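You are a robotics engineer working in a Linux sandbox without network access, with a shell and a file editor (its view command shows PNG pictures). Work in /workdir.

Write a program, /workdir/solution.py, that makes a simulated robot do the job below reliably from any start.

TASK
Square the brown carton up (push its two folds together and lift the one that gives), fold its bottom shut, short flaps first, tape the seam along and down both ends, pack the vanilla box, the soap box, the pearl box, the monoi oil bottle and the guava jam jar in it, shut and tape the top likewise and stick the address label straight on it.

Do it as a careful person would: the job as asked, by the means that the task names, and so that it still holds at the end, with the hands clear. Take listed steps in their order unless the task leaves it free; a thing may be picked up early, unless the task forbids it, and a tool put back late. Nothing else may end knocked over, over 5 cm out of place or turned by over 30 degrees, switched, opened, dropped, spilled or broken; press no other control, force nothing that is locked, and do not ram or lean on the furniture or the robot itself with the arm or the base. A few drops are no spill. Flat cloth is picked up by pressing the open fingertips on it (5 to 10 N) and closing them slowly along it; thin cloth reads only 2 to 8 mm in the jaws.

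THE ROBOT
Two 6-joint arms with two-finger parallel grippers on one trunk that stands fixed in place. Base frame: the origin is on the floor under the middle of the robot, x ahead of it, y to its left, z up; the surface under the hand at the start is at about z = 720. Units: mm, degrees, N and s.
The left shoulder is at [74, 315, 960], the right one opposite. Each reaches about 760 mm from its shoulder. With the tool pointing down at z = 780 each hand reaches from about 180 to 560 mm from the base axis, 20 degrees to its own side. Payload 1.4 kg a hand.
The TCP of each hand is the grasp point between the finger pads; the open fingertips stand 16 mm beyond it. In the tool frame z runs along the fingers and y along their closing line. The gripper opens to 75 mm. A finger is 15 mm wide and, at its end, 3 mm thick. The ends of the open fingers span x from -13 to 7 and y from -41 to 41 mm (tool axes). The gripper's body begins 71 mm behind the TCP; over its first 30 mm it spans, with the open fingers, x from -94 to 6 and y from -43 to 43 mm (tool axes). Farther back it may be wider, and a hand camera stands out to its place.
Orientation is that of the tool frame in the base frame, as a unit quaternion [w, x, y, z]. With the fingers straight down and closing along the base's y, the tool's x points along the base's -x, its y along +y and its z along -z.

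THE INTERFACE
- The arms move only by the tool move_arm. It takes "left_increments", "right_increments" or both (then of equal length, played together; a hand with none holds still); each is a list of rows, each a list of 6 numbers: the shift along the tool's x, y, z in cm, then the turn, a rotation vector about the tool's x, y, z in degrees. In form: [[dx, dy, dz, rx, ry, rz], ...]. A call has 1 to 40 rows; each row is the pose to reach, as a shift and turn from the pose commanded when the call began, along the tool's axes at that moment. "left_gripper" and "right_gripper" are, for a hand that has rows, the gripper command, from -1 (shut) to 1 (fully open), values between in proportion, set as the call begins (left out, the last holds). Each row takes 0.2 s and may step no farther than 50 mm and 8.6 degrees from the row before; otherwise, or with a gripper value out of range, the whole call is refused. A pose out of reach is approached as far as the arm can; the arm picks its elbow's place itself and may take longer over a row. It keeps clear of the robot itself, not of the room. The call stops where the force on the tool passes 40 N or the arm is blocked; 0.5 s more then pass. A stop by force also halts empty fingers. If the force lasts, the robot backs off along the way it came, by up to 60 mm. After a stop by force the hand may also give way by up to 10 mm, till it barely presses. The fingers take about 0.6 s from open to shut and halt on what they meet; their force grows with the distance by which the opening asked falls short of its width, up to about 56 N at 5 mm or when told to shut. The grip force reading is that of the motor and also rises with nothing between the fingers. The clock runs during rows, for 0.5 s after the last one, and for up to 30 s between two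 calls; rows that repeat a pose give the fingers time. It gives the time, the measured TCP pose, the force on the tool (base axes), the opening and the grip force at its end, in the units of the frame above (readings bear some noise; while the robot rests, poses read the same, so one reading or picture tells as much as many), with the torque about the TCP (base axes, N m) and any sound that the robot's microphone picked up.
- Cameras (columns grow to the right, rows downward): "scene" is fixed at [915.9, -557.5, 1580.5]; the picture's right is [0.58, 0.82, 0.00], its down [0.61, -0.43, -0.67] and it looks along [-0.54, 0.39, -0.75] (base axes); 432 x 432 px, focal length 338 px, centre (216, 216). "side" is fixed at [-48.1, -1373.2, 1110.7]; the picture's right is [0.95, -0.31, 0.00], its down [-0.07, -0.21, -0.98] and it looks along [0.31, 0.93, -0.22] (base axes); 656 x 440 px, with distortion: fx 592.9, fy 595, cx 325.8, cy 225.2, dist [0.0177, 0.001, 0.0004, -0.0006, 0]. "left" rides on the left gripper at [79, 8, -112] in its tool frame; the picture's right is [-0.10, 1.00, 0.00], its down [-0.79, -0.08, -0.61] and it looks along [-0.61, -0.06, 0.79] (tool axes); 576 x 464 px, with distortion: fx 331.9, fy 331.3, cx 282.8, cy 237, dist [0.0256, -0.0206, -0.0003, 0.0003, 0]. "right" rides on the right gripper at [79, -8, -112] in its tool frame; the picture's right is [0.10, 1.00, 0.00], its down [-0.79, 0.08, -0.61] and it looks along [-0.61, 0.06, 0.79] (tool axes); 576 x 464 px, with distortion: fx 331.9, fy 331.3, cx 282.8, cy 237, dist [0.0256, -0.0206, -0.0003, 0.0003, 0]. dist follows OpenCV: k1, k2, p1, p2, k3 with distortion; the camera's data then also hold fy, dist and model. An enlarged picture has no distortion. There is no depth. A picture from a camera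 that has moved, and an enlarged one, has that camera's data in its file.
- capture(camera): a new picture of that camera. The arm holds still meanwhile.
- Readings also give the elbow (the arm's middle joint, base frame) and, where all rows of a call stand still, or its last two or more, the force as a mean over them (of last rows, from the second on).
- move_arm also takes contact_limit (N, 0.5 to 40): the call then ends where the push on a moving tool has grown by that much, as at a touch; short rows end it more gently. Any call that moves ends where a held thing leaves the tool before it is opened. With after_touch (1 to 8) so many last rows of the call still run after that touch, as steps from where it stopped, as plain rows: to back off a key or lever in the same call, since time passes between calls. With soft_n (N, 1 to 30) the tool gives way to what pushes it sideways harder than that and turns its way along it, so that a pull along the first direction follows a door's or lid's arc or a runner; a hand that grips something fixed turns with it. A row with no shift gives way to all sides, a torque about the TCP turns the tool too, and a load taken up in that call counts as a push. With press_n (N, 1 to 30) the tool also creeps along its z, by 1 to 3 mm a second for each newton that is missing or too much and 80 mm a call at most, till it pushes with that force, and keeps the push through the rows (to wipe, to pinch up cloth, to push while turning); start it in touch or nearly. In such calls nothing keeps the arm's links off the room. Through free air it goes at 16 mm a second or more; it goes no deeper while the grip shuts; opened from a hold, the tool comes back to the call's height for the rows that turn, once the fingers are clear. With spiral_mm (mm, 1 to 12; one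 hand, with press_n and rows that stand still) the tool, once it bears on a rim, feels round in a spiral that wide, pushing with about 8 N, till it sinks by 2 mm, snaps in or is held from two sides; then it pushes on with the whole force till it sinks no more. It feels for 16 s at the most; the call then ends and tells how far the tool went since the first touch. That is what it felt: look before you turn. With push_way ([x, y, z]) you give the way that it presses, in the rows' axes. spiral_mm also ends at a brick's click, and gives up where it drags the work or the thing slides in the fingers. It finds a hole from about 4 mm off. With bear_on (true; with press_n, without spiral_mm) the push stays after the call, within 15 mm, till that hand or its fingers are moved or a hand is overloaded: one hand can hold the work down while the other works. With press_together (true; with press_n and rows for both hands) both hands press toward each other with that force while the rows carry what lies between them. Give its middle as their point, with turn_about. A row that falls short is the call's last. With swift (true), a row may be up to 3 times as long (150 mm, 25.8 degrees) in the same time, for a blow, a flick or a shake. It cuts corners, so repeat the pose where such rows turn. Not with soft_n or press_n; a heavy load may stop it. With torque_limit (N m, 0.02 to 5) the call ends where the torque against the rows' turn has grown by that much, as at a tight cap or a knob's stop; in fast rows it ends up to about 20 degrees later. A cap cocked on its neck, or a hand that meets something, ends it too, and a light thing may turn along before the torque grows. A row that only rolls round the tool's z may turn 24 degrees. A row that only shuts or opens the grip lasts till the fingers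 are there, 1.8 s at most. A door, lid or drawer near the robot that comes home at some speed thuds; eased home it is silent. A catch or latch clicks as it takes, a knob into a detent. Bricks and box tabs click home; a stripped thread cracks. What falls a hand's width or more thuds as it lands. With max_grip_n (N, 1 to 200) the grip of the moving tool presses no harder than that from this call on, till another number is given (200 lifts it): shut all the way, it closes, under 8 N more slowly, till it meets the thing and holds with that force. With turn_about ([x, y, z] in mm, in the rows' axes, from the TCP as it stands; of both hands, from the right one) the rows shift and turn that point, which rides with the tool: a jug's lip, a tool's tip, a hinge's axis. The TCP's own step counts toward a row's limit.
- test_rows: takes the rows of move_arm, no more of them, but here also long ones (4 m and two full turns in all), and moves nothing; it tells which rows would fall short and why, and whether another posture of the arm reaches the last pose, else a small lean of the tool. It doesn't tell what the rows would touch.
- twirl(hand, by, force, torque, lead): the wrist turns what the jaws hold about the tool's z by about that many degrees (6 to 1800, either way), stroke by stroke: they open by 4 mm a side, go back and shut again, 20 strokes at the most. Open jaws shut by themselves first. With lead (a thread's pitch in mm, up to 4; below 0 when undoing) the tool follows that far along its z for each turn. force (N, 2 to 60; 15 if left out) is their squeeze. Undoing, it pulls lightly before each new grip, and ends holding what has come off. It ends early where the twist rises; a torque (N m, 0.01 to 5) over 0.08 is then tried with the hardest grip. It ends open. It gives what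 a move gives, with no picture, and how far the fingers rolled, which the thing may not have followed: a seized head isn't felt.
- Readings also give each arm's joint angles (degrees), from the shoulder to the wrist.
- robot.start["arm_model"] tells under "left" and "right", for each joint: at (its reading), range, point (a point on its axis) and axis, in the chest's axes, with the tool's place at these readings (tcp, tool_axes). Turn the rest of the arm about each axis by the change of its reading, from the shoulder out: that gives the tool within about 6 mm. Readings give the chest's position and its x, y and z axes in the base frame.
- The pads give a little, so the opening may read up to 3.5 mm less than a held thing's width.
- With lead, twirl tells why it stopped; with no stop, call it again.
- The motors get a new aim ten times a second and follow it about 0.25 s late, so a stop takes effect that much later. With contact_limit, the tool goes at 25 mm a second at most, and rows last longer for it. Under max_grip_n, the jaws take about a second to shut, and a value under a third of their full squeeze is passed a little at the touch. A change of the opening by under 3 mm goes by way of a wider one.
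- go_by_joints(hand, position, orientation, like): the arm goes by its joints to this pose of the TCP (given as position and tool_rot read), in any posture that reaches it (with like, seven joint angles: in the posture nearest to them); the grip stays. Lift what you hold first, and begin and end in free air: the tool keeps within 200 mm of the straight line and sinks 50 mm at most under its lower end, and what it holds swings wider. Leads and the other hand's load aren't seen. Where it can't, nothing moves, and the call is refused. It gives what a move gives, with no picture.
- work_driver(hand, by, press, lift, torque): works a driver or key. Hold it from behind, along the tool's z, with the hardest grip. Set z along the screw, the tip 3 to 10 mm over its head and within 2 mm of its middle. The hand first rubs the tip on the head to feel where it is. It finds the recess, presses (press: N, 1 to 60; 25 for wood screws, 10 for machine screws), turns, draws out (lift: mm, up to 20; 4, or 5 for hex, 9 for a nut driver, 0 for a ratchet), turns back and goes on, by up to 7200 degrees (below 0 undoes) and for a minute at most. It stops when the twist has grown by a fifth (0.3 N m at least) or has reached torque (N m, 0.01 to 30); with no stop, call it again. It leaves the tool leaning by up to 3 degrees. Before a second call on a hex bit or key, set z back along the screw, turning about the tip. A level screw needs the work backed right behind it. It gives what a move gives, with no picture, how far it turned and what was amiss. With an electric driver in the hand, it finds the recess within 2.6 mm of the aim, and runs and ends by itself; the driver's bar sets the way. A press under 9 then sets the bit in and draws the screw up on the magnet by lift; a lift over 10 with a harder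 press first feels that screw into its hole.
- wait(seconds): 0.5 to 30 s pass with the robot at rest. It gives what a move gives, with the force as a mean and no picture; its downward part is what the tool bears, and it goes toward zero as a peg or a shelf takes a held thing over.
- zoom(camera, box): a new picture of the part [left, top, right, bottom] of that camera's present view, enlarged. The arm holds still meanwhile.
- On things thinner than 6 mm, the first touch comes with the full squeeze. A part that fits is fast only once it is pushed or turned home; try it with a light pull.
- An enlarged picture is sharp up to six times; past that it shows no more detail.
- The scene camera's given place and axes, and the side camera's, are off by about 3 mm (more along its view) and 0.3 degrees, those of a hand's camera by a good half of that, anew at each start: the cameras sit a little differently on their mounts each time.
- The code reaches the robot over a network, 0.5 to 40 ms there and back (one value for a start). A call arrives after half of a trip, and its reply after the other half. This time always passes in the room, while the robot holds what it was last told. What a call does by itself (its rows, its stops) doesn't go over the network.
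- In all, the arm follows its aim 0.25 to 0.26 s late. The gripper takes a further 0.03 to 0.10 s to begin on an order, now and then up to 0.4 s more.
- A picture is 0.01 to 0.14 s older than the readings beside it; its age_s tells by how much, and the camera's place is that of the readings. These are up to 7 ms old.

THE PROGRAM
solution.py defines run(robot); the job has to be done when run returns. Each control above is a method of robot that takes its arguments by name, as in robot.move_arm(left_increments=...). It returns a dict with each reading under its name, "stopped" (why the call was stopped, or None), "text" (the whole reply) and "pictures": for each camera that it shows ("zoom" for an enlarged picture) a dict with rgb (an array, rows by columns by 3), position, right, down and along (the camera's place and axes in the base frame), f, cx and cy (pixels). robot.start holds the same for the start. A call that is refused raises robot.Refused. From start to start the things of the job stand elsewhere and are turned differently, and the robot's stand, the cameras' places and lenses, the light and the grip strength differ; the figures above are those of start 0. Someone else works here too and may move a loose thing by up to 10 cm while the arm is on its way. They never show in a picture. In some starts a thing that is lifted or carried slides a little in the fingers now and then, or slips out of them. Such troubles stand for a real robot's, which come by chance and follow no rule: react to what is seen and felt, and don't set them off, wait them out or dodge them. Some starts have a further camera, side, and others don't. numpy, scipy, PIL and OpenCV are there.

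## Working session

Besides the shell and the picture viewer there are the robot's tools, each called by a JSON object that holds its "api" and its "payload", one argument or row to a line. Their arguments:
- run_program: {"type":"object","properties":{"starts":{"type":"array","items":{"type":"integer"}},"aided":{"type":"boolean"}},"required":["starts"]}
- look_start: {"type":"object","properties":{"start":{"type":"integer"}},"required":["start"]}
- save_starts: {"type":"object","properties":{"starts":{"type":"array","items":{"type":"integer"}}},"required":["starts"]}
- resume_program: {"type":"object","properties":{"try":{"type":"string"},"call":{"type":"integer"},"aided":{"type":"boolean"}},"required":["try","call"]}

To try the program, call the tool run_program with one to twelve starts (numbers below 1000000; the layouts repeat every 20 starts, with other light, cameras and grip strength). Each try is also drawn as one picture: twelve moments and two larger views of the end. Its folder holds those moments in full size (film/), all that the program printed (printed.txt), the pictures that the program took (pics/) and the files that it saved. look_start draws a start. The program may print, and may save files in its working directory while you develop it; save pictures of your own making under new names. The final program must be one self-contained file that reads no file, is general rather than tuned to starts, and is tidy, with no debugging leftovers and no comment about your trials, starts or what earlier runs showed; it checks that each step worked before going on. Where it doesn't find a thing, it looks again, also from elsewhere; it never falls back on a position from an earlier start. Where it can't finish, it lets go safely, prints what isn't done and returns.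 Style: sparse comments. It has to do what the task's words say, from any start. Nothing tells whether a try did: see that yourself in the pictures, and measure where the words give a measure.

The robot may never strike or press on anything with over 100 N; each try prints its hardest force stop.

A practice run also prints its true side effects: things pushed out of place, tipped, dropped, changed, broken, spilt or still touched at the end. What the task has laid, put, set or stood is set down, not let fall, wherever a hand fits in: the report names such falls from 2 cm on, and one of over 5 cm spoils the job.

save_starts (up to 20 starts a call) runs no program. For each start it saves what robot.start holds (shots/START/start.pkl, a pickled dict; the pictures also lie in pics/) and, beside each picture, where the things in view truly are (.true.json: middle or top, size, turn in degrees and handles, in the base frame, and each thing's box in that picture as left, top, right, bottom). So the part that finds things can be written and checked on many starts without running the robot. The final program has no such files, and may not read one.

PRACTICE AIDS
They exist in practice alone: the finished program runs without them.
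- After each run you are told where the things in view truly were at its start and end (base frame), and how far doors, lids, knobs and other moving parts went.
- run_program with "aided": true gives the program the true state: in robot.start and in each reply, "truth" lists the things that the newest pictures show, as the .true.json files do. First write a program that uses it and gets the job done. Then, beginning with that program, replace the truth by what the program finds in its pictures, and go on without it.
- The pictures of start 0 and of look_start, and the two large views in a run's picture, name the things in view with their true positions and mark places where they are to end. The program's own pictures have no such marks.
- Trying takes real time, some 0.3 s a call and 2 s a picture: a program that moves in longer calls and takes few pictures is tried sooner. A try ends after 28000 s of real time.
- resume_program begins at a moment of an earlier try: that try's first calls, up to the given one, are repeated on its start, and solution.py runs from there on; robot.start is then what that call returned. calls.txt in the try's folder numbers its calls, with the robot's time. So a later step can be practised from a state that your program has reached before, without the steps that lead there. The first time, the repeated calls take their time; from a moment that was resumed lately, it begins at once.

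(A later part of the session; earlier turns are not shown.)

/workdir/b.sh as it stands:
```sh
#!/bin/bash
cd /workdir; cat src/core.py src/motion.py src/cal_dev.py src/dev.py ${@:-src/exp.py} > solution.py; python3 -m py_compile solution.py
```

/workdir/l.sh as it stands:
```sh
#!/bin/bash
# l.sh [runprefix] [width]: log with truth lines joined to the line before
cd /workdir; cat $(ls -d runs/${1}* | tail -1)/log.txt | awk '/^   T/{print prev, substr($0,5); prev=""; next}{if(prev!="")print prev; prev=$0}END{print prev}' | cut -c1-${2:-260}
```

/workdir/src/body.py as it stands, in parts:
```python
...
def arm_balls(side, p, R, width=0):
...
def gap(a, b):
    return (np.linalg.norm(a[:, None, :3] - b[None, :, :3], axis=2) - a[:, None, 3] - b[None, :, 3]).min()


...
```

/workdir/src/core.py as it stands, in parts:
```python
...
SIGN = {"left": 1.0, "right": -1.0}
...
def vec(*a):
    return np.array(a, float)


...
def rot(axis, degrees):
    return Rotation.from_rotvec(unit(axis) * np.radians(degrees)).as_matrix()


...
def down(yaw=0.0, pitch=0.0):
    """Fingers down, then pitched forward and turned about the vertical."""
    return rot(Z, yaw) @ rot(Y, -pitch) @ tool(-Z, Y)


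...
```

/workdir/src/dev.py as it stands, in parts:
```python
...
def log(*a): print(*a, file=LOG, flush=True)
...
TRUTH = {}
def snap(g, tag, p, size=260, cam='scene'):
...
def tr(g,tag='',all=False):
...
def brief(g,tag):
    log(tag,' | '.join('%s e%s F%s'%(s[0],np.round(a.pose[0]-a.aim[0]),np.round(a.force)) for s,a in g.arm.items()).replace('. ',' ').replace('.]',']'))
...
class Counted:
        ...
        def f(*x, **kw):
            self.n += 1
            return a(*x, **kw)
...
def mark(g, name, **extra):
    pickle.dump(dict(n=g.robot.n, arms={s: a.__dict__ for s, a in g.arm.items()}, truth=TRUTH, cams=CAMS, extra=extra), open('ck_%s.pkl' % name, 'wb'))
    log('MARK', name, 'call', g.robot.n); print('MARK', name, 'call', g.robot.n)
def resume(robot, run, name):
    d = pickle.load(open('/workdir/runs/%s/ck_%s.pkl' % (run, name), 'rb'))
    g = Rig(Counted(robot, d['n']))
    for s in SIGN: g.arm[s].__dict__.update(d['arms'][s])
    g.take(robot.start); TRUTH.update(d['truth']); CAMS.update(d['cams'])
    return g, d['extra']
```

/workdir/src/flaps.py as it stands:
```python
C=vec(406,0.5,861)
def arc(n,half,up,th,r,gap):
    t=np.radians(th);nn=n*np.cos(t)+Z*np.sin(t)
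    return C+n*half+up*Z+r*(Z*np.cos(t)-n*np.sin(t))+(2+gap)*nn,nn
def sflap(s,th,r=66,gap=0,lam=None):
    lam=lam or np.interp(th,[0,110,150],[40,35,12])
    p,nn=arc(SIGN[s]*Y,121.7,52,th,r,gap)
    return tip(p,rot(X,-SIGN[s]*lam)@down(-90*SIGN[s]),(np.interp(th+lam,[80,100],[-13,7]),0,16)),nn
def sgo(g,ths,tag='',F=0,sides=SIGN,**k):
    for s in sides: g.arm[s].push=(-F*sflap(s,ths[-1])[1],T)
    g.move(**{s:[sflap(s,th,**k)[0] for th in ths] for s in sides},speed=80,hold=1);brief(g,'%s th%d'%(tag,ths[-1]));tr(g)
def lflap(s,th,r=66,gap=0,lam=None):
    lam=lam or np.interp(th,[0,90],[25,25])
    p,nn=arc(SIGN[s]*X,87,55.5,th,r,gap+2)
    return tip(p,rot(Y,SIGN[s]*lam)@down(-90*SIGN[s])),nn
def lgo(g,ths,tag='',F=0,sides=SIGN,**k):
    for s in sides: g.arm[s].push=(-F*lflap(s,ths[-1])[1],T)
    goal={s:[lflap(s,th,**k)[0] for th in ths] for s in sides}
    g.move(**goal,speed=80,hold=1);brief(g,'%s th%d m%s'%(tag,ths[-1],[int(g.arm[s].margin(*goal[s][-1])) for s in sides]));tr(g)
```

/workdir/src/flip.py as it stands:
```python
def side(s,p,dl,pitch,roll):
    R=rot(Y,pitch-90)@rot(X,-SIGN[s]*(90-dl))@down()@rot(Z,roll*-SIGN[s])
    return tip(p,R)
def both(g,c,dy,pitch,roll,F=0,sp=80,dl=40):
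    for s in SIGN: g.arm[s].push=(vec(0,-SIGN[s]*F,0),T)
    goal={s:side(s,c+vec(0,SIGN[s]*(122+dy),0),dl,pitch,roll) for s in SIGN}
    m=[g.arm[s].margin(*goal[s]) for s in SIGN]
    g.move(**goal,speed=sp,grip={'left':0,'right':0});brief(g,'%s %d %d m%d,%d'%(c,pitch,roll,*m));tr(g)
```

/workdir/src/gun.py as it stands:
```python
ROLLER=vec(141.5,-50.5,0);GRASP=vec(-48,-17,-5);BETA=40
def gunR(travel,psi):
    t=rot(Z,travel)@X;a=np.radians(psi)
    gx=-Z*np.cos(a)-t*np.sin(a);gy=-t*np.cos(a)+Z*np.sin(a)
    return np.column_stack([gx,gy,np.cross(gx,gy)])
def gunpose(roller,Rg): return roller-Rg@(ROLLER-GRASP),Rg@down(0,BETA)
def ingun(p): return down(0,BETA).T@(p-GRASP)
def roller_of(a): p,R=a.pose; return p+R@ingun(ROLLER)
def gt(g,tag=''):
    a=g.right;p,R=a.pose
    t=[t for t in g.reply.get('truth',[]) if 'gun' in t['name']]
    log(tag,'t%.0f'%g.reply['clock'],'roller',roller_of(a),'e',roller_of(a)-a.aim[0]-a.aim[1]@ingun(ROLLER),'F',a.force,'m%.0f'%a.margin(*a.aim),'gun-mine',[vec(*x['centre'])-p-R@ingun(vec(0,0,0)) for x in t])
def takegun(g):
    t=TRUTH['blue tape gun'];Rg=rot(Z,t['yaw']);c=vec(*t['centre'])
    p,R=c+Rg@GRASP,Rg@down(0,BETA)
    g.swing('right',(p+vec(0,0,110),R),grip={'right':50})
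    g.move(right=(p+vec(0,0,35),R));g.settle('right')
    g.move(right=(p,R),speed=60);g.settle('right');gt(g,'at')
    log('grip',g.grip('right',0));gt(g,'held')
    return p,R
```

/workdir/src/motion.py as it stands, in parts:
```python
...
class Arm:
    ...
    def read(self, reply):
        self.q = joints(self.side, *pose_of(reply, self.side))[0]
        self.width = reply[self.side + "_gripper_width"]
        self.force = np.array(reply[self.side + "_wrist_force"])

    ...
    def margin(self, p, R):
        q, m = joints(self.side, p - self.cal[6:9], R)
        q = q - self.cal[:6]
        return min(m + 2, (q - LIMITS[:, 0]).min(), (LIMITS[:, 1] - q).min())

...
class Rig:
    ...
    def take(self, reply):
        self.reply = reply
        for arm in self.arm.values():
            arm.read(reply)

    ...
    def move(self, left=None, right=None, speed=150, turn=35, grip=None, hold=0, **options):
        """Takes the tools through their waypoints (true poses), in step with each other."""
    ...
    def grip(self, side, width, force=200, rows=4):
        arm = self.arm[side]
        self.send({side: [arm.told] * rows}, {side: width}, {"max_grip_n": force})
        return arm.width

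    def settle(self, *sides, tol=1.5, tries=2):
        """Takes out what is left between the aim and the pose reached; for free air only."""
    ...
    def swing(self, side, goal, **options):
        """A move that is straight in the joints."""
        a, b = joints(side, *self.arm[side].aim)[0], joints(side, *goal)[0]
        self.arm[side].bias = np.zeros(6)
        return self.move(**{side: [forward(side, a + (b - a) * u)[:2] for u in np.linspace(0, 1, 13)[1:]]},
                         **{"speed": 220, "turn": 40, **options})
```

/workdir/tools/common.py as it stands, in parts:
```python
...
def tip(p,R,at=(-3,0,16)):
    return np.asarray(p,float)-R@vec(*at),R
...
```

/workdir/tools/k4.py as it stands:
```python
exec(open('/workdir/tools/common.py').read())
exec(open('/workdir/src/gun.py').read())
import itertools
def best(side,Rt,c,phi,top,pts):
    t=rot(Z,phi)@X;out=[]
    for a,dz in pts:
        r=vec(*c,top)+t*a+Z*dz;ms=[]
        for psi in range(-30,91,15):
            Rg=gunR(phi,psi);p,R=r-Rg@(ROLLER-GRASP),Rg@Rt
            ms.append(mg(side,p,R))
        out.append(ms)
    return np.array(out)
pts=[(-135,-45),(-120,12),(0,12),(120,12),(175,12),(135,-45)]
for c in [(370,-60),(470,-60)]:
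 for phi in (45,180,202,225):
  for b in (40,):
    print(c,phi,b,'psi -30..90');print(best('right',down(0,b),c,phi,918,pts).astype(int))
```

```bash
cd /workdir
python3 - <<'E'
s=open('/workdir/src/flaps.py').read()
s=s[:s.index('def lflap')]
s=s.replace("def arc(n,half,up,th,r,gap):","def arc(n,half,up,th,r,gap,C=C):")
s+='''
def lflap(s,K,yaw,th,r=68,gap=0):
    n=rot(Z,yaw)@Y*SIGN[s]
    p,nn=arc(n,87,55.5,th,r,gap+3,K)
    return tip(p,rot(Z,yaw)@rot(X,-SIGN[s]*28)@down(0,25)),nn
def lgo(g,K,yaw,ths,tag='',F=0,sides=SIGN,**k):
    for s in sides: g.arm[s].push=(-F*lflap(s,K,yaw,ths[-1])[1],T)
    goal={s:[lflap(s,K,yaw,th,**k)[0] for th in ths] for s in sides}
    g.move(**goal,speed=80,hold=1);brief(g,'%s th%d %s'%(tag,ths[-1],chk(g)));tr(g)
def chk(g):
    return 'm%d,%d g%d'%(*[a.margin(*a.aim) for a in g.arm.values()],gap(*[arm_balls(s,*a.aim) for s,a in g.arm.items()]))
def centre():
    t=TRUTH['brown carton'];return vec(*t['centre'])+87*rot(Z,t['yaw']+90)@X,t['yaw']+180
'''
open('/workdir/src/flaps.py','w').write(s)
E
cat > src/exp.py <<'E'
def run(robot):
    g,_=resume(robot,'022_start0','up')
    for s in SIGN: g.arm[s].push=None
    sgo(g,[0],gap=25);g.settle('left','right')
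    sgo(g,[0],gap=0)
    for th in (15,40,65,90): sgo(g,[th-10,th],F=5)
    for s in SIGN:
        sgo(g,[100,115,130,145,155],F=3,sides=[s]);g.take(g.robot.wait(seconds=6));tr(g)
        sgo(g,[130,110,102],'back',F=4,sides=[s])
    sgo(g,[80,70,50,20],'back',gap=10)
    g.move(left=tip(vec(330,280,1030),down(-30,20)),right=tip(C+vec(-30,-130,180),down(90,30)))
    K,yaw=centre()
    def pinch(K,yaw,dz=0): return K+rot(Z,yaw)@vec(0,87,126+dz),down(yaw,30)
    g.move(right=pinch(K,yaw,50),grip={'right':50});g.settle('right');g.move(right=pinch(K,yaw));g.grip('right',0,25);tr(g)
    K2=vec(440,-50,861)
    g.move(right=[pinch(K,yaw,20)]+[pinch(K+(K2-K)*u,yaw+(20-yaw)*u,20) for u in (.25,.5,.75,1)],speed=80);log(chk(g));tr(g)
    g.move(right=pinch(K2,20,-1),speed=40);g.grip('right',50);tr(g)
    g.move(right=[pinch(K2,20,50),(lflap('right',K2,20,0,gap=25)[0][0]+70*Z,lflap('right',K2,20,0)[0][1])])
    K,yaw=centre()
    g.move(**{s:(lflap(s,K,yaw,0,gap=25)[0][0]+60*Z,lflap(s,K,yaw,0)[0][1]) for s in SIGN},grip={'left':0,'right':0},max_grip_n=200)
    lgo(g,K,yaw,[0],gap=20);g.settle('left','right');lgo(g,K,yaw,[0])
    for th in (10,30,50,70,90): lgo(g,K,yaw,[th-5,th],F=6)
    snap(g,'a',K+80*Z,300,'side')
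    g.take(g.robot.wait(seconds=20));tr(g)
    lgo(g,K,yaw,[80,70,60,50,40,30],'back')
    g.take(g.robot.wait(seconds=3));tr(g)
    mark(g,'long')
    snap(g,'a',K,250)
E
sed -i 's#src/motion.py#src/motion.py src/body.py#' b.sh
./b.sh src/sq.py src/gun.py src/flip.py src/flaps.py src/exp.py
```

```text
(no output)
```

{"api": "resume_program", "payload": {
  "try": "022_start0",
  "call": 40,
  "aided": true
}}

```text
start 0: the program ran to its end; ended at 176 s after 39 calls; force stops 0; side effects: none; picture: runs/026_start0/film.png
truly, at the start (base frame, mm): brown carton middle [405.0, 35.0, 722.0], turned -90.0 degrees; vanilla box middle [488.0, -574.0, 733.0], turned 179.0 degrees; brown carton inside top [355.0, 35.0, 808.0], turned -90.0 degrees; soap box middle [349.0, 301.0, 734.0], turned -39.0 degrees; pearl box middle [313.0, 402.0, 737.0], turned 36.0 degrees; monoi oil bottle middle [242.0, 315.0, 759.0], turned 64.0 degrees; guava jam jar middle [444.0, 419.0, 753.0], turned -56.0 degrees; address label middle [565.0, 295.0, 795.0], turned -90.0 degrees; brown carton back bottom flap middle [306.0, -135.0, 732.0], turned to 0.0 degrees (shut 90.0, open 0.0); brown carton front bottom flap middle [306.0, 35.0, 722.0], turned to 0.0 degrees (shut 90.0, open 0.0); brown carton right bottom flap middle [310.0, -170.0, 725.0], turned to -0.0 degrees (shut 90.0, open 0.0); brown carton left bottom flap middle [310.0, 70.0, 729.0], turned to 0.0 degrees (shut 90.0, open 0.0); brown carton back wall middle [405.0, -135.0, 732.0], turned to 178.0 degrees (shut 90.0, open 0.0); brown carton right wall middle [405.0, -170.0, 725.0], turned to 2.0 degrees (shut 90.0, open 0.0); brown carton left wall middle [405.0, 70.0, 729.0], turned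 to 2.0 degrees (shut 90.0, open 0.0); brown carton back top flap middle [504.0, -135.0, 732.0], turned to 0.0 degrees (shut 90.0, open 0.0)
truly, at the end (base frame, mm): brown carton middle [394.0, 84.0, 861.0], turned -161.0 degrees; vanilla box middle [488.0, -574.0, 733.0], turned 179.0 degrees; brown carton inside top [422.0, 2.0, 911.0], turned -161.0 degrees; soap box middle [349.0, 301.0, 734.0], turned -39.0 degrees; pearl box middle [313.0, 402.0, 737.0], turned 36.0 degrees; monoi oil bottle middle [242.0, 315.0, 759.0], turned 64.0 degrees; guava jam jar middle [444.0, 419.0, 753.0], turned -56.0 degrees; address label middle [565.0, 295.0, 795.0], turned -90.0 degrees; brown carton back bottom flap middle [442.0, -77.0, 960.0], turned to 8.3 degrees (shut 90.0, open 0.0); brown carton front bottom flap middle [405.0, 51.0, 943.0], turned to 53.2 degrees (shut 90.0, open 0.0); brown carton right bottom flap middle [345.0, -26.0, 915.0], turned to 87.8 degrees (shut 90.0, open 0.0); brown carton left bottom flap middle [493.0, 28.0, 914.0], turned to 88.9 degrees (shut 90.0, open 0.0); brown carton back wall middle [444.0, -82.0, 861.0], turned to 92.2 degrees (shut 90.0, open 0.0); brown carton right wall middle [303.0, -39.0, 861.0], turned to 87.8 degrees (shut 90.0, open 0.0); brown carton left wall middle [534.0, 40.0, 861.0], turned to 87.8 degrees (shut 90.0, open 0.0); brown carton back top flap middle [444.0, -83.0, 763.0], turned to -1.2 degrees (shut 90.0, open 0.0)
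truly, parts that move: brown carton back bottom flap turns from 90 (shut) to 0 (open) degrees: 0 at the start, 0 to 22.7 on the way, 8.3 at the end; brown carton front bottom flap turns from 90 (shut) to 0 (open) degrees: 0 at the start, -3.4 to 90.3 on the way, 53.2 at the end; brown carton right bottom flap turns from 90 (shut) to 0 (open) degrees: -0 at the start, -0 to 144.3 on the way, 87.8 at the end; brown carton left bottom flap turns from 90 (shut) to 0 (open) degrees: 0 at the start, 0 to 148.4 on the way, 88.9 at the end; brown carton back wall turns from 90 (shut) to 0 (open) degrees: 178 at the start, 90.1 to 178 on the way, 92.2 at the end; brown carton right wall turns from 90 (shut) to 0 (open) degrees: 2 at the start, 2 to 89.9 on the way, 87.8 at the end; brown carton left wall turns from 90 (shut) to 0 (open) degrees: 2 at the start, 2 to 89.9 on the way, 87.8 at the end; brown carton back top flap turns from 90 (shut) to 0 (open) degrees: 0 at the start, -2 to 0.2 on the way, -1.2 at the end
MARK long call 78
```

```bash
cd /workdir && ./l.sh 026 200; tools/m.py last 's0*.jpg' 2 600
```

```text
 th0 l e[-2 -0 -3] F[2 0 0] | r e[ 2  0 -1] F[1 0 0]   t90 w=90  C319,2,861 y-90 t90
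 th0 l e[2 0 2] F[-1  0 -1] | r e[3 0 5] F[-0  1  0]   t92 w=90  C319,2,861 y-90 t90
 th15 l e[-0 -5  4] F[-1  4 -1] | r e[2 4 5] F[-2 -5 -1]   t94 w=89 lbf=13 rbf=13 C319,1,861 y-90 t90
 th40 l e[-0 -3  6] F[1 4 4] | r e[3 4 7] F[ 2 -2  5]   t95 w=89 lbf=36 rbf=36 C319,1,861 y-90 t90
 th65 l e[-1 10 -5] F[-1  4  2] | r e[  2 -10  -5] F[-3 -5  2]   t96 w=89 lbf=62 rbf=63 C319,2,861 y-90 t90
 th90 l e[-2 10 -6] F[0 2 4] | r e[  2 -10  -3] F[ 1 -2  4]   t97 w=89 lbf=94 rbf=93 C318,2,861 y-90 t90
 th155 l e[2 1 5] F[-1 -1  1] | r e[ 1 -9 -3] F[-0  0  4]   t99 w=90 lbf=148 C318,3,861 y-90 t90
   t106 w=90 rbf=94 C318,3,861 y-90 t90
back th102 l e[ -7   9 -15] F[-0 -0 -1] | r e[ 0 -8 -4] F[ 2 -0  4]   t107 w=90 lbf=114 C318,3,861 y-90 t90
 th155 l e[ -7   9 -14] F[ 1 -1 -1] | r e[ 4 -1  4] F[-2  0  0]   t109 w=87 lbf=119 rbf=144 C318,-3,861 y-91 t90
   t116 w=87  C318,-4,861 y-91 t90
back th102 l e[ -6   9 -13] F[ 1 -1  0] | r e[ -4  -9 -14] F[-0  1  0]   t117 w=88 lbf=118 rbf=113 C318,-4,861 y-91 t90
back th20 l e[ 0  1 -2] F[ 1 -0  0] | r e[ 2  0 -0] F[2 1 1]   t120 w=88 lbf=93 rbf=93 C318,-4,861 y-91 t90
   t129 w=88 ftf=1 lbf=89 rbf=86 C318,-4,861 y-91 t90
m16,19 g144   t132 w=88 fbf=-3 C407,39,881 y-160 t94
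   t136 w=88 fbf=0 C409,36,861 y-160 t90
 th0 m54,31 g213 l e[1 1 2] F[-1  1  1] | r e[ 2  0 -3] F[ 3 -1  1]   t142 w=88  C409,36,861 y-160 t90
 th0 m54,33 g173 l e[2 0 2] F[-1  1  0] | r e[-0  0  1] F[ 3 -0  1]   t144 w=88  C409,36,861 y-160 t90
 th10 m54,34 g149 l e[ 2 -4  2] F[-3  7 -1] | r e[-4  4  1] F[ 3 -4  1]   t145 w=88 bbf=12 fbf=13 C409,37,861 y-161 t90
 th30 m54,38 g104 l e[-0  3 -0] F[-4  7  1] | r e[ 1 -7 -0] F[ 2 -7  2]   t147 w=88 bbf=22 fbf=28 C408,37,861 y-161 t90
 th50 m56,43 g65 l e[-3 10 -8] F[-4  5  3] | r e[  6 -18  -6] F[ 5 -6  5]   t148 w=89 bbf=23 btf=-1 fbf=56 C404,49,861 y-161 t90
 th70 m55,48 g39 l e[ -7  18 -15] F[-0  2  4] | r e[  7 -25  -9] F[ 2 -5  4]   t149 w=88 bbf=12 fbf=85 lbf=90 rbf=89 C398,66,861 y-161 t90
 th90 m54,53 g27 l e[-8 20 -0] F[-4  3 11] | r e[  9 -30  -2] F[ 1 -6 13]   t150 w=88 bbf=8 btf=-2 fbf=90 lbf=90 rbf=90 C396,69,861 y-160 t90
   truth a bbf=8.4 fbf=90.3 bw=92.3 rbf=90.1 lbf=90.3 rw=87.7 lw=87.7 btf=-2.0 [([396.0, 69.0, 861.0], -160.0, 90)]   t171 w=88  C396,69,861 y-160 t90
back th30 m54,38 g104 l e[1 0 0] F[ 2 -2 -0] | r e[1 0 5] F[-2 -0 -1]   t173 w=88 btf=-1 fbf=53 lbf=89 rbf=88 C394,84,861 y-161 t90
   t176 w=88  C394,84,861 y-161 t90
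MARK long call 78
   truth a bbf=8.3 fbf=53.2 rbf=87.8 lbf=88.9 bw=92.2 rw=87.8 lw=87.8 btf=-1.2 [([394.0, 84.0, 861.0], -161.0, 90)]
/workdir/runs/026_start0 2 (600, 1200, 3)
```

View /workdir/view/a.png

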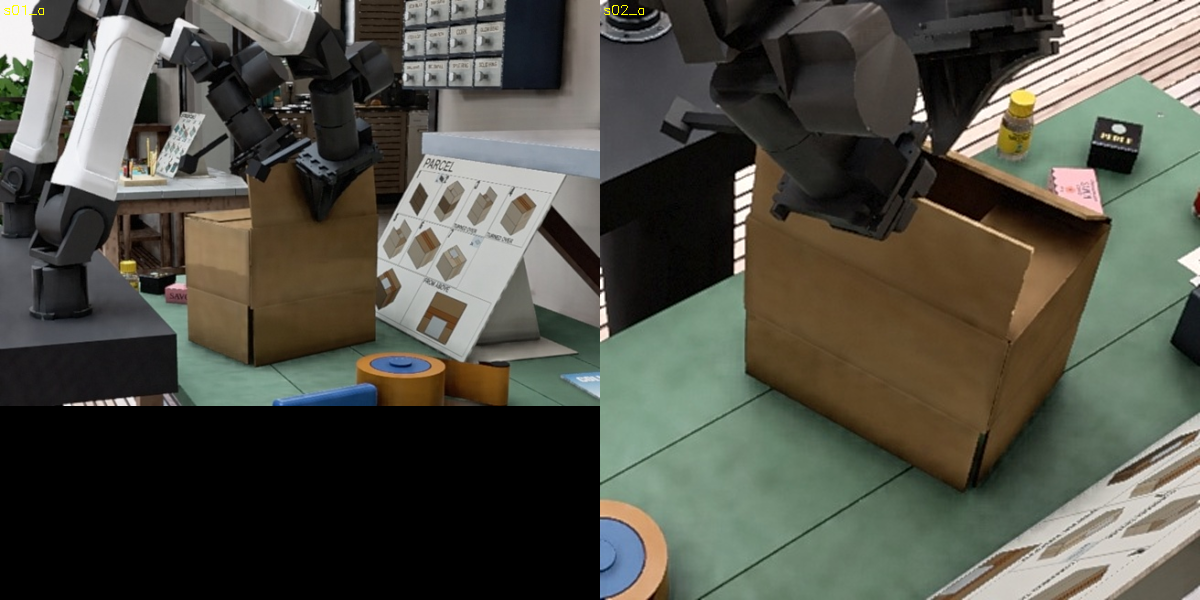

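```bash
cd /workdir
cat > src/exp.py <<'E'
def straddle(K,yaw,a,h): return tip(K+rot(Z,yaw)@vec(a,0,57.5+h),down(yaw,35),(5,0,16))
def run(robot):
    g,_=resume(robot,'026_start0','long')
    K,yaw=centre()
    g.left.push=g.right.push=None
    lgo(g,K,yaw,[0],gap=10,sides=['right'],r=72)
    lgo(g,K,yaw,[50,70,90],F=9,sides=['left'],r=60)
    for th in (15,30,50,70,90): lgo(g,K,yaw,[th-5,th],F=6,sides=['right'],r=np.interp(th,[50,90],[74,62]))
    g.take(g.robot.wait(seconds=20));tr(g)
    lgo(g,K,yaw,[80,70,60,50,40,30],'back',gap=5)
    K,yaw=centre()
    g.move(right=tip(vec(400,-300,1020),down(0,20)),grip={'right':50})
    g.move(left=straddle(K,yaw,-60,90),grip={'left':75});g.settle('left');tr(g)
    g.move(left=straddle(K,yaw,-60,35),speed=60);tr(g)
    g.left.push=(vec(0,0,-12),T)
    g.move(left=straddle(K,yaw,-60,0),speed=40,hold=2);brief(g,'held '+chk(g));tr(g)
    p,R=takegun(g)
    g.right.load=(vec(0,0,5),ingun(vec(20,0,0)))
    g.move(right=(p+vec(0,0,250),R),speed=100);gt(g,'up')
    K,yaw=centre();t=rot(Z,yaw+180)@X
    g.swing('right',gunpose(K-t*110+Z*130,gunR(yaw+180,40)),speed=120,turn=25);gt(g,'over '+chk(g));tr(g)
    mark(g,'gun')
    snap(g,'a',K+100*Z,300,'side');snap(g,'a',K+100*Z,300)
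E
./b.sh src/sq.py src/gun.py src/flip.py src/flaps.py src/exp.py
```

```text
(no output)
```

{"api": "resume_program", "payload": {
  "try": "026_start0",
  "call": 78,
  "aided": true
}}

```text
start 0: the program ran to its end; ended at 232 s after 25 calls; force stops 0; side effects: gift carton right bottom is still touched; gift carton front bottom is still touched; gift gun is still touched; picture: runs/027_start0/film.png
truly, at the start (base frame, mm): brown carton middle [405.0, 35.0, 722.0], turned -90.0 degrees; vanilla box middle [488.0, -574.0, 733.0], turned 179.0 degrees; brown carton inside top [355.0, 35.0, 808.0], turned -90.0 degrees; soap box middle [349.0, 301.0, 734.0], turned -39.0 degrees; pearl box middle [313.0, 402.0, 737.0], turned 36.0 degrees; monoi oil bottle middle [242.0, 315.0, 759.0], turned 64.0 degrees; guava jam jar middle [444.0, 419.0, 753.0], turned -56.0 degrees; address label middle [565.0, 295.0, 795.0], turned -90.0 degrees; brown carton back bottom flap middle [306.0, -135.0, 732.0], turned to 0.0 degrees (shut 90.0, open 0.0); brown carton front bottom flap middle [306.0, 35.0, 722.0], turned to 0.0 degrees (shut 90.0, open 0.0); brown carton right bottom flap middle [310.0, -170.0, 725.0], turned to -0.0 degrees (shut 90.0, open 0.0); brown carton left bottom flap middle [310.0, 70.0, 729.0], turned to 0.0 degrees (shut 90.0, open 0.0); brown carton back wall middle [405.0, -135.0, 732.0], turned to 178.0 degrees (shut 90.0, open 0.0); brown carton right wall middle [405.0, -170.0, 725.0], turned to 2.0 degrees (shut 90.0, open 0.0); brown carton left wall middle [405.0, 70.0, 729.0], turned to 2.0 degrees (shut 90.0, open 0.0); brown carton back top flap middle [504.0, -135.0, 732.0], turned to 0.0 degrees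 (shut 90.0, open 0.0)
truly, at the end (base frame, mm): brown carton middle [368.0, 161.0, 861.0], turned -168.0 degrees; vanilla box middle [488.0, -574.0, 733.0], turned 179.0 degrees; brown carton inside top [387.0, 77.0, 911.0], turned -168.0 degrees; soap box middle [349.0, 301.0, 734.0], turned -39.0 degrees; pearl box middle [313.0, 402.0, 737.0], turned 36.0 degrees; monoi oil bottle middle [242.0, 315.0, 759.0], turned 64.0 degrees; guava jam jar middle [444.0, 419.0, 753.0], turned -56.0 degrees; address label middle [565.0, 295.0, 795.0], turned -90.0 degrees; brown carton right bottom flap middle [307.0, 58.0, 909.0], turned to 95.3 degrees (shut 90.0, open 0.0); blue tape gun middle [439.0, 93.0, 1137.0], turned 12.0 degrees; brown carton front bottom flap middle [377.0, 119.0, 917.0], turned to 90.3 degrees (shut 90.0, open 0.0); brown carton right wall middle [264.0, 50.0, 861.0], turned to 87.7 degrees (shut 90.0, open 0.0); brown carton back bottom flap middle [398.0, -4.0, 960.0], turned to 6.9 degrees (shut 90.0, open 0.0); brown carton back wall middle [399.0, -10.0, 861.0], turned to 92.3 degrees (shut 90.0, open 0.0); brown carton left bottom flap middle [460.0, 94.0, 913.0], turned to 90.1 degrees (shut 90.0, open 0.0); brown carton right top flap middle [265.0, 50.0, 766.0], turned to 0.0 degrees (shut 90.0, open 0.0)
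truly, parts that move: brown carton back bottom flap turns from 90 (shut) to 0 (open) degrees: 0 at the start, 0 to 20.2 on the way, 6.9 at the end; brown carton front bottom flap turns from 90 (shut) to 0 (open) degrees: 0 at the start, -3.8 to 90.3 on the way, 90.3 at the end; brown carton right bottom flap turns from 90 (shut) to 0 (open) degrees: -0 at the start, -0 to 144.3 on the way, 95.3 at the end; brown carton left bottom flap turns from 90 (shut) to 0 (open) degrees: 0 at the start, 0 to 148.4 on the way, 90.1 at the end; brown carton back wall turns from 90 (shut) to 0 (open) degrees: 178 at the start, 90.1 to 178 on the way, 92.3 at the end; brown carton right wall turns from 90 (shut) to 0 (open) degrees: 2 at the start, 2 to 89.9 on the way, 87.7 at the end; brown carton left wall turns from 90 (shut) to 0 (open) degrees: 2 at the start, 2 to 89.9 on the way, 87.8 at the end; brown carton back top flap turns from 90 (shut) to 0 (open) degrees: 0 at the start, -1.9 to 0 on the way, -0.7 at the end
MARK gun call 101
```

```bash
cd /workdir && ./l.sh 027 200; tools/m.py last 's0*.jpg' 2 600
```

```text
 th0 m54,37 g98 l e[2 1 1] F[ 1 -1  0] | r e[ 2 -0  1] F[-1 -1 -0]   t177 w=88 bbf=7 fbf=53 ftf=2 lbf=90 rbf=89 C391,90,861 y-161 t90
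 th90 m59,37 g129 l e[-26  19 -34] F[-0 -0  3] | r e[ 2 -0  2] F[-0 -0 -1]   t179 w=88 btf=-1 fbf=90 rbf=90 C369,156,861 y-168 t90
 th15 m59,39 g100 l e[-26  19 -35] F[ 1 -2  4] | r e[-17  20   1] F[ 2 -0 -0]   t180 w=88  C369,156,861 y-168 t90
 th30 m59,41 g81 l e[-26  19 -35] F[-0 -0  4] | r e[-20  16  -1] F[ 1 -0  1]   t181 w=88  C369,156,861 y-168 t90
 th50 m59,46 g58 l e[-26  19 -35] F[ 1 -0  4] | r e[-19   7  -9] F[ 0 -1  1]   t182 w=88  C369,156,861 y-168 t90
 th70 m59,52 g44 l e[-26  19 -35] F[ 1 -1  4] | r e[-17  -5 -20] F[ 0 -1  1]   t184 w=88  C369,156,861 y-168 t90
 th90 m59,56 g41 l e[-26  19 -35] F[-0 -1  5] | r e[-15 -12 -24] F[ 1  0 -0]   t185 w=88  C369,156,861 y-168 t90
   t205 w=88  C369,156,861 y-168 t90
back th30 m55,42 g112 l e[ 1 -1 -0] F[ 1 -1  0] | r e[1 0 2] F[-2 -0 -2]   t207 w=88 btf=-1 fbf=53 rbf=88 C370,155,861 y-168 t90
   t213 w=88  C370,155,861 y-168 t90
   t214 w=88 fbf=54 C370,154,861 y-168 t90
held m43,20 g226 l e[-17  16  -4] F[-2 -3 19] | r e[1 0 1] F[ 1 -0  0]   t216 w=88 fbf=90 ftf=6 rbf=95 C368,161,861 y-168 t90
at t222 roller [ 571.9 -399.5  747.9] e [-0.2 -3.3 -1.1] F [ 0.1  1.3 -2.5] m28 gun-mine [array([0. , 2.5, 0.6])]
grip 21.7
held t223 roller [ 572.1 -400.1  747.9] e [ 0.  -3.9 -1.1] F [-1.   0.7  0.1] m28 gun-mine [array([-0.2,  3. ,  0.7])]
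up t226 roller [ 577.8 -402.9 1007. ] e [ 5.7 -6.7  8. ] F [ 0.3  0.5 -6.1] m49 gun-mine [array([-1.9,  0.8, -1.4])]
over m43,9 g33 t232 roller [ 493.2  104.3 1000.4] e [-0.5  5.5  9.4] F [ 0.4 -0.4 -3.5] m9 gun-mine [array([-0.7,  2.3, -4.1])]   t232 w=88  C368,161,861 y-168 t90
MARK gun call 101
   truth a rbf=95.3 fbf=90.3 rw=87.7 bbf=6.9 bw=92.3 lbf=90.1 rtf=0.0 [([368.0, 161.0, 861.0], -168.0, 90)]
   truth a rbf=95.3 fbf=90.3 rw=87.7 bbf=6.9 bw=92.3 lbf=90.1 rtf=0.0 [([368.0, 161.0, 861.0], -168.0, 90)]
/workdir/runs/027_start0 2 (600, 1200, 3)
```

View /workdir/view/a.png

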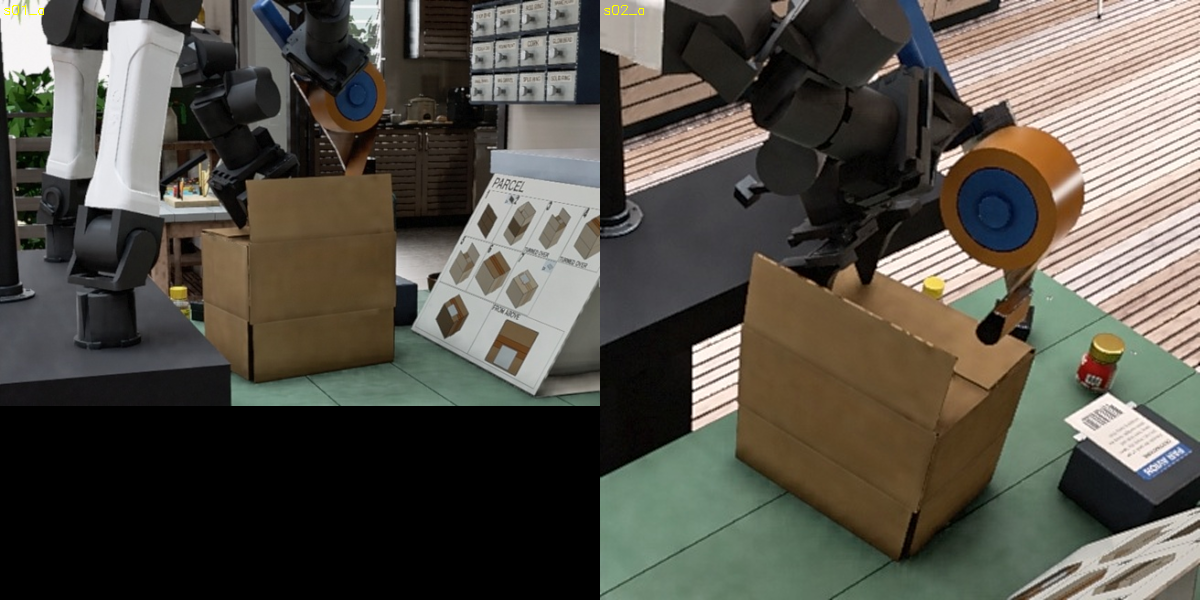

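```bash
cd /workdir && cat >> src/flaps.py <<'E'
def other(s): return 'left' if s=='right' else 'right'
def straddle(K,yaw,a,h): return tip(K+rot(Z,yaw)@vec(a,0,57.5+h),down(yaw,35),(5,0,16))
def lfold(g,K,yaw,s,ths,down_n):
    o=other(s)
    for th in ths:
        goal,nn=lflap(s,K,yaw,th,r=np.interp(th,[50,90],[72,62]))
        g.arm[s].push=(-6*nn,T);g.arm[o].push=(6*nn*vec(1,1,0)-Z*down_n,T)
        g.move(**{s:goal,o:g.arm[o].aim},speed=80,hold=1);brief(g,'%s th%d %s'%(s,th,chk(g)));tr(g)
E
cat > src/exp.py <<'E'
def run(robot):
    g,_=resume(robot,'026_start0','long')
    g.left.push=g.right.push=None
    g.move(**{s:(a.aim[0]+vec(0,0,60),a.aim[1]) for s,a in g.arm.items()});tr(g)
    K,yaw=centre()
    g.move(left=lflap('left',K,yaw,15,gap=10,r=130)[0],right=lflap('right',K,yaw,0,gap=30,r=120)[0])
    g.move(left=lflap('left',K,yaw,25,gap=10,r=72)[0],right=lflap('right',K,yaw,0,gap=25,r=70)[0])
    g.move(right=lflap('right',K,yaw,0,gap=8,r=-5)[0]);g.settle('left','right');tr(g)
    lfold(g,K,yaw,'left',[45,60,75,90],0)
    g.right.push=None;g.left.push=(-12*Z,T);K,yaw=centre()
    g.move(left=g.left.aim,right=[lflap('right',K,yaw,0,gap=20,r=0)[0],lflap('right',K,yaw,0,gap=10,r=72)[0]]);tr(g)
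    lfold(g,K,yaw,'right',[5,15,30,45,60,75,90],12)
    g.take(g.robot.wait(seconds=20));tr(g)
    K,yaw=centre()
    lgo(g,K,yaw,[80,70,60,50,40,30],'back',gap=5)
    K,yaw=centre()
    g.move(right=tip(vec(400,-300,1020),down(0,20)),grip={'right':50})
    g.move(left=straddle(K,yaw,-60,90),grip={'left':75});g.settle('left');tr(g)
    g.move(left=straddle(K,yaw,-60,35),speed=60);tr(g)
    g.left.push=(vec(0,0,-12),T)
    g.move(left=straddle(K,yaw,-60,0),speed=40,hold=2);brief(g,'held '+chk(g));tr(g)
    p,R=takegun(g)
    g.right.load=(vec(0,0,4.2),ingun(vec(20,0,0)))
    g.move(right=(p+vec(0,0,250),R),speed=100);gt(g,'up')
    K,yaw=centre();t=rot(Z,yaw+180)@X
    g.swing('right',gunpose(K-t*110+Z*110,gunR(yaw+180,40)),speed=120,turn=25);gt(g,'over '+chk(g));tr(g)
    mark(g,'gun')
    snap(g,'a',K+100*Z,300,'side');snap(g,'a',K+100*Z,300)
E
./b.sh src/sq.py src/gun.py src/flip.py src/flaps.py src/exp.py
```

```text
(no output)
```

{"api": "resume_program", "payload": {
  "try": "026_start0",
  "call": 78,
  "aided": true
}}

```text
start 0: the program ran to its end; ended at 241 s after 34 calls; force stops 0; side effects: gift carton back bottom is still touched; gift carton front bottom is still touched; gift gun is still touched; picture: runs/028_start0/film.png
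truly, at the start (base frame, mm): brown carton middle [405.0, 35.0, 722.0], turned -90.0 degrees; vanilla box middle [488.0, -574.0, 733.0], turned 179.0 degrees; brown carton inside top [355.0, 35.0, 808.0], turned -90.0 degrees; soap box middle [349.0, 301.0, 734.0], turned -39.0 degrees; pearl box middle [313.0, 402.0, 737.0], turned 36.0 degrees; monoi oil bottle middle [242.0, 315.0, 759.0], turned 64.0 degrees; guava jam jar middle [444.0, 419.0, 753.0], turned -56.0 degrees; address label middle [565.0, 295.0, 795.0], turned -90.0 degrees; brown carton back bottom flap middle [306.0, -135.0, 732.0], turned to 0.0 degrees (shut 90.0, open 0.0); brown carton front bottom flap middle [306.0, 35.0, 722.0], turned to 0.0 degrees (shut 90.0, open 0.0); brown carton right bottom flap middle [310.0, -170.0, 725.0], turned to -0.0 degrees (shut 90.0, open 0.0); brown carton left bottom flap middle [310.0, 70.0, 729.0], turned to 0.0 degrees (shut 90.0, open 0.0); brown carton back wall middle [405.0, -135.0, 732.0], turned to 178.0 degrees (shut 90.0, open 0.0); brown carton right wall middle [405.0, -170.0, 725.0], turned to 2.0 degrees (shut 90.0, open 0.0); brown carton left wall middle [405.0, 70.0, 729.0], turned to 2.0 degrees (shut 90.0, open 0.0); brown carton back top flap middle [504.0, -135.0, 732.0], turned to 0.0 degrees (shut 90.0, open 0.0)
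truly, at the end (base frame, mm): brown carton middle [393.0, 93.0, 861.0], turned -162.0 degrees; vanilla box middle [488.0, -574.0, 733.0], turned 179.0 degrees; brown carton inside top [419.0, 10.0, 911.0], turned -162.0 degrees; soap box middle [349.0, 301.0, 734.0], turned -39.0 degrees; pearl box middle [313.0, 402.0, 737.0], turned 36.0 degrees; monoi oil bottle middle [242.0, 315.0, 759.0], turned 64.0 degrees; guava jam jar middle [444.0, 419.0, 753.0], turned -56.0 degrees; address label middle [565.0, 295.0, 795.0], turned -90.0 degrees; brown carton right bottom flap middle [341.0, -16.0, 913.0], turned to 90.0 degrees (shut 90.0, open 0.0); blue tape gun middle [474.0, 30.0, 1106.0], turned 22.0 degrees; brown carton back bottom flap middle [426.0, -34.0, 917.0], turned to 90.3 degrees (shut 90.0, open 0.0); brown carton front bottom flap middle [406.0, 51.0, 917.0], turned to 90.3 degrees (shut 90.0, open 0.0); brown carton right wall middle [300.0, -28.0, 861.0], turned to 87.7 degrees (shut 90.0, open 0.0); brown carton back wall middle [439.0, -75.0, 861.0], turned to 92.3 degrees (shut 90.0, open 0.0); brown carton left bottom flap middle [491.0, 34.0, 913.0], turned to 90.0 degrees (shut 90.0, open 0.0); brown carton right top flap middle [300.0, -28.0, 766.0], turned to 0.0 degrees (shut 90.0, open 0.0)
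truly, parts that move: brown carton back bottom flap turns from 90 (shut) to 0 (open) degrees: 0 at the start, 0 to 90.3 on the way, 90.3 at the end; brown carton front bottom flap turns from 90 (shut) to 0 (open) degrees: 0 at the start, 0 to 90.3 on the way, 90.3 at the end; brown carton right bottom flap turns from 90 (shut) to 0 (open) degrees: -0 at the start, -0 to 90.1 on the way, 90 at the end; brown carton left bottom flap turns from 90 (shut) to 0 (open) degrees: 0 at the start, 0 to 90.1 on the way, 90 at the end; brown carton back wall turns from 90 (shut) to 0 (open) degrees: 178 at the start, 92.3 to 178 on the way, 92.3 at the end; brown carton right wall turns from 90 (shut) to 0 (open) degrees: 2 at the start, 2 to 87.7 on the way, 87.7 at the end; brown carton left wall turns from 90 (shut) to 0 (open) degrees: 2 at the start, 2 to 87.7 on the way, 87.7 at the end; brown carton back top flap turns from 90 (shut) to 0 (open) degrees: 0 at the start, -1.2 to 4.7 on the way, 2.6 at the end
MARK gun call 110
```

```bash
cd /workdir && ./l.sh 028 200; tools/m.py last 's0*.jpg' 2 600
```

```text
   t177 w=88 bbf=7 btf=-1 fbf=53 ftf=2 lbf=90 rbf=89 C391,90,861 y-161 t90
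   t181 w=88  C391,90,861 y-161 t90
left th45 m57,54 g137 l e[ -9  -4 -11] F[-2  3 -1] | r e[-10  15   4] F[-2 -1  0]   t182 w=88 fbf=56 rbf=88 C389,98,861 y-162 t90
left th60 m60,54 g124 l e[-11  -1 -12] F[-0  2  3] | r e[-9 14  4] F[-3 -0  0]   t184 w=88 fbf=71 C390,98,861 y-162 t90
left th75 m60,54 g117 l e[-11   2 -10] F[-0 -0  4] | r e[-7 10  3] F[-1 -1  0]   t185 w=88 fbf=85 rbf=89 C390,98,861 y-162 t90
left th90 m60,54 g114 l e[-8 -3 -1] F[-2  0 11] | r e[-4  5  1] F[-2  0  0]   t186 w=88 btf=4 fbf=90 ftf=-2 rbf=90 C392,92,861 y-162 t90
   t187 w=88  C392,92,861 y-162 t90
right th5 m60,39 g109 l e[-9 -9 -2] F[-3  4 13] | r e[-7 10  2] F[ 3 -4  2]   t188 w=88 bbf=15 ftf=-3 C393,89,861 y-162 t90
right th15 m60,41 g97 l e[-9 -9 -2] F[-3  5 14] | r e[-5  4 -1] F[ 3 -5  2]   t190 w=88 bbf=20 C393,89,861 y-162 t90
right th30 m60,43 g78 l e[-9 -8 -2] F[-4  5 15] | r e[-1 -6 -2] F[ 2 -6  3]   t191 w=88 bbf=27 C393,89,861 y-162 t90
right th45 m60,46 g61 l e[-10  -7  -2] F[-3  2 14] | r e[-2 -3 -5] F[ 1 -3  4]   t192 w=88 bbf=47 ftf=-3 C392,90,861 y-162 t90
right th60 m60,50 g47 l e[-9 -6 -3] F[-3  3 16] | r e[-2 -3 -5] F[ 2 -3  6]   t193 w=88 bbf=64 C392,90,861 y-162 t90
right th75 m60,54 g39 l e[-9 -5 -3] F[-2  1 13] | r e[-2 -2 -7] F[ 1 -2  5]   t194 w=88 bbf=81 btf=5 C392,90,861 y-162 t90
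right th90 m60,57 g37 l e[-10  -4  -4] F[-2  1 15] | r e[-1 -1 -1] F[-1 -3 10]   t195 w=88 bbf=90 C392,91,861 y-162 t90
   t216 w=88 btf=4 ftf=-2 C392,91,861 y-162 t90
back th30 m56,43 g112 l e[ 1 -1  0] F[ 1 -0  0] | r e[ 1 -1 -6] F[-0  1 -1]   t218 w=88 bbf=53 btf=2 fbf=53 ftf=0 C393,93,861 y-162 t90
   t222 w=88  C393,93,861 y-162 t90
   t224 w=88 bbf=56 fbf=60 C393,93,861 y-162 t90
held m32,20 g145 l e[-8 -1 -0] F[-0  0 16] | r e[ 1  0 -1] F[-0  0 -1]   t226 w=88 bbf=90 fbf=90 C393,93,861 y-162 t90
at t232 roller [ 572.9 -397.1  748.5] e [ 0.7 -1.  -0.5] F [ 1.1 -0.8 -1.5] m28 gun-mine [array([-0.8,  0.7,  0.8])]
grip 21.8
held t233 roller [ 570.9 -396.1  746.5] e [-1.3  0.1 -2.5] F [ 0.1 -0.8  0. ] m28 gun-mine [array([1.2, 1.8, 2.1])]
up t236 roller [ 573.6 -394.6  996.8] e [ 1.5  1.6 -2.2] F [ 1.5  0.7 -5.9] m49 gun-mine [array([ 0.6,  1.1, -0.2])]
  ! 241.2 ['the left forearm leant on something, up to 5 N']
over m32,24 g30 t241 roller [522.7  42.2 968.6] e [-1.8 -2.1 -2.4] F [-2.1 -1.9 -6.1] m24 gun-mine [array([ 0.5,  2.6, -3.8])]   t241 w=88 btf=3 C393,93,861 y-162 t90
MARK gun call 110
   truth a rbf=90.0 bbf=90.3 fbf=90.3 rw=87.7 bw=92.3 lbf=90.0 rtf=0.0 btf=2.6 [([393.0, 93.0, 861.0], -162.0, 90)]
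   truth a rbf=90.0 bbf=90.3 fbf=90.3 rw=87.7 bw=92.3 lbf=90.0 rtf=0.0 [([393.0, 93.0, 861.0], -162.0, 90)]
/workdir/runs/028_start0 2 (600, 1200, 3)
```

View /workdir/view/a.png

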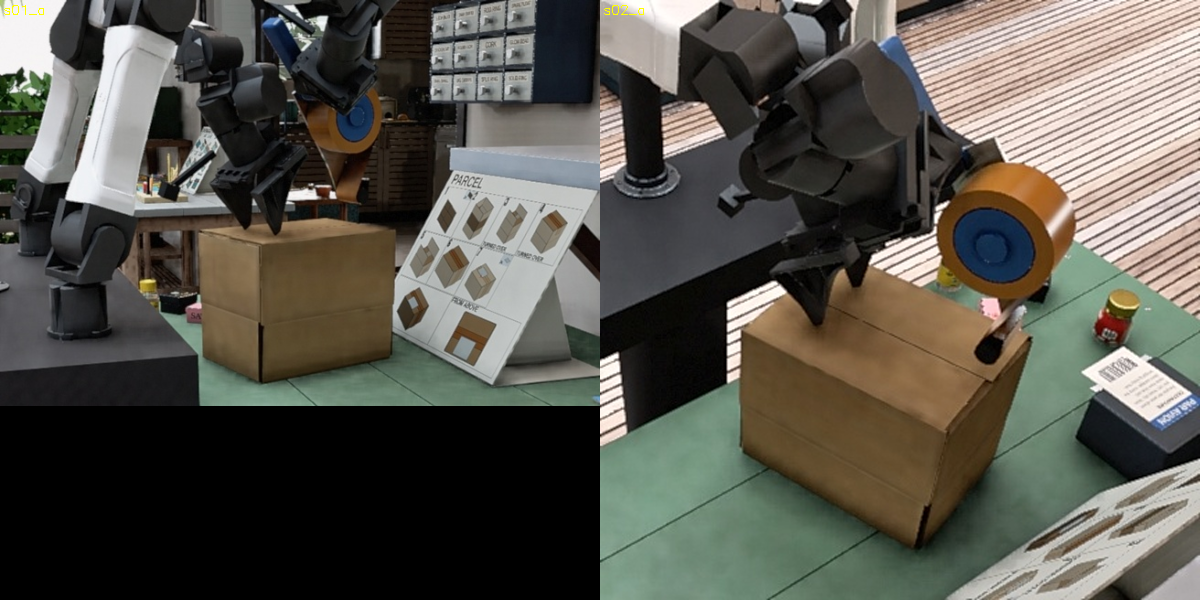

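```bash
cd /workdir
cat > src/exp.py <<'E'
def run(robot):
    g,_=resume(robot,'028_start0','gun')
    K,yaw=centre();t=rot(Z,yaw+180)@X;top=K+57.5*Z
    def roll(a,z,psi,f=(0,0),sp=50,pic=None):
        g.right.push=(t*f[0]+Z*f[1],ingun(ROLLER))
        g.move(right=gunpose(top+t*a+Z*z,gunR(yaw+180,psi)),speed=sp,hold=2);gt(g,'%d %d %d %s %s'%(a,z,psi,f,chk(g)));tr(g)
        if pic: snap(g,pic,top+t*-70,110)
    roll(-150,40,35);roll(-150,-40,35);g.settle('right')
    roll(-136,-40,35);roll(-136,-40,35,(8,0),pic='wall')
    roll(-136,-15,35,(8,0),pic='wall2');roll(-134,5,35,(6,-3));roll(-122,12,35,(3,-8));roll(-100,12,35,(0,-10),pic='edge')
    roll(-60,12,30,(0,-10),pic='top')
    mark(g,'started')
    roll(-50,45,30,pic='lift');snap(g,'lift',top+t*-70,130,'side')
    log(g.reply['text']);log([t for t in g.reply['truth'] if 'tape' in t['name']])
E
./b.sh src/sq.py src/gun.py src/flip.py src/flaps.py src/exp.py
```

```text
(no output)
```

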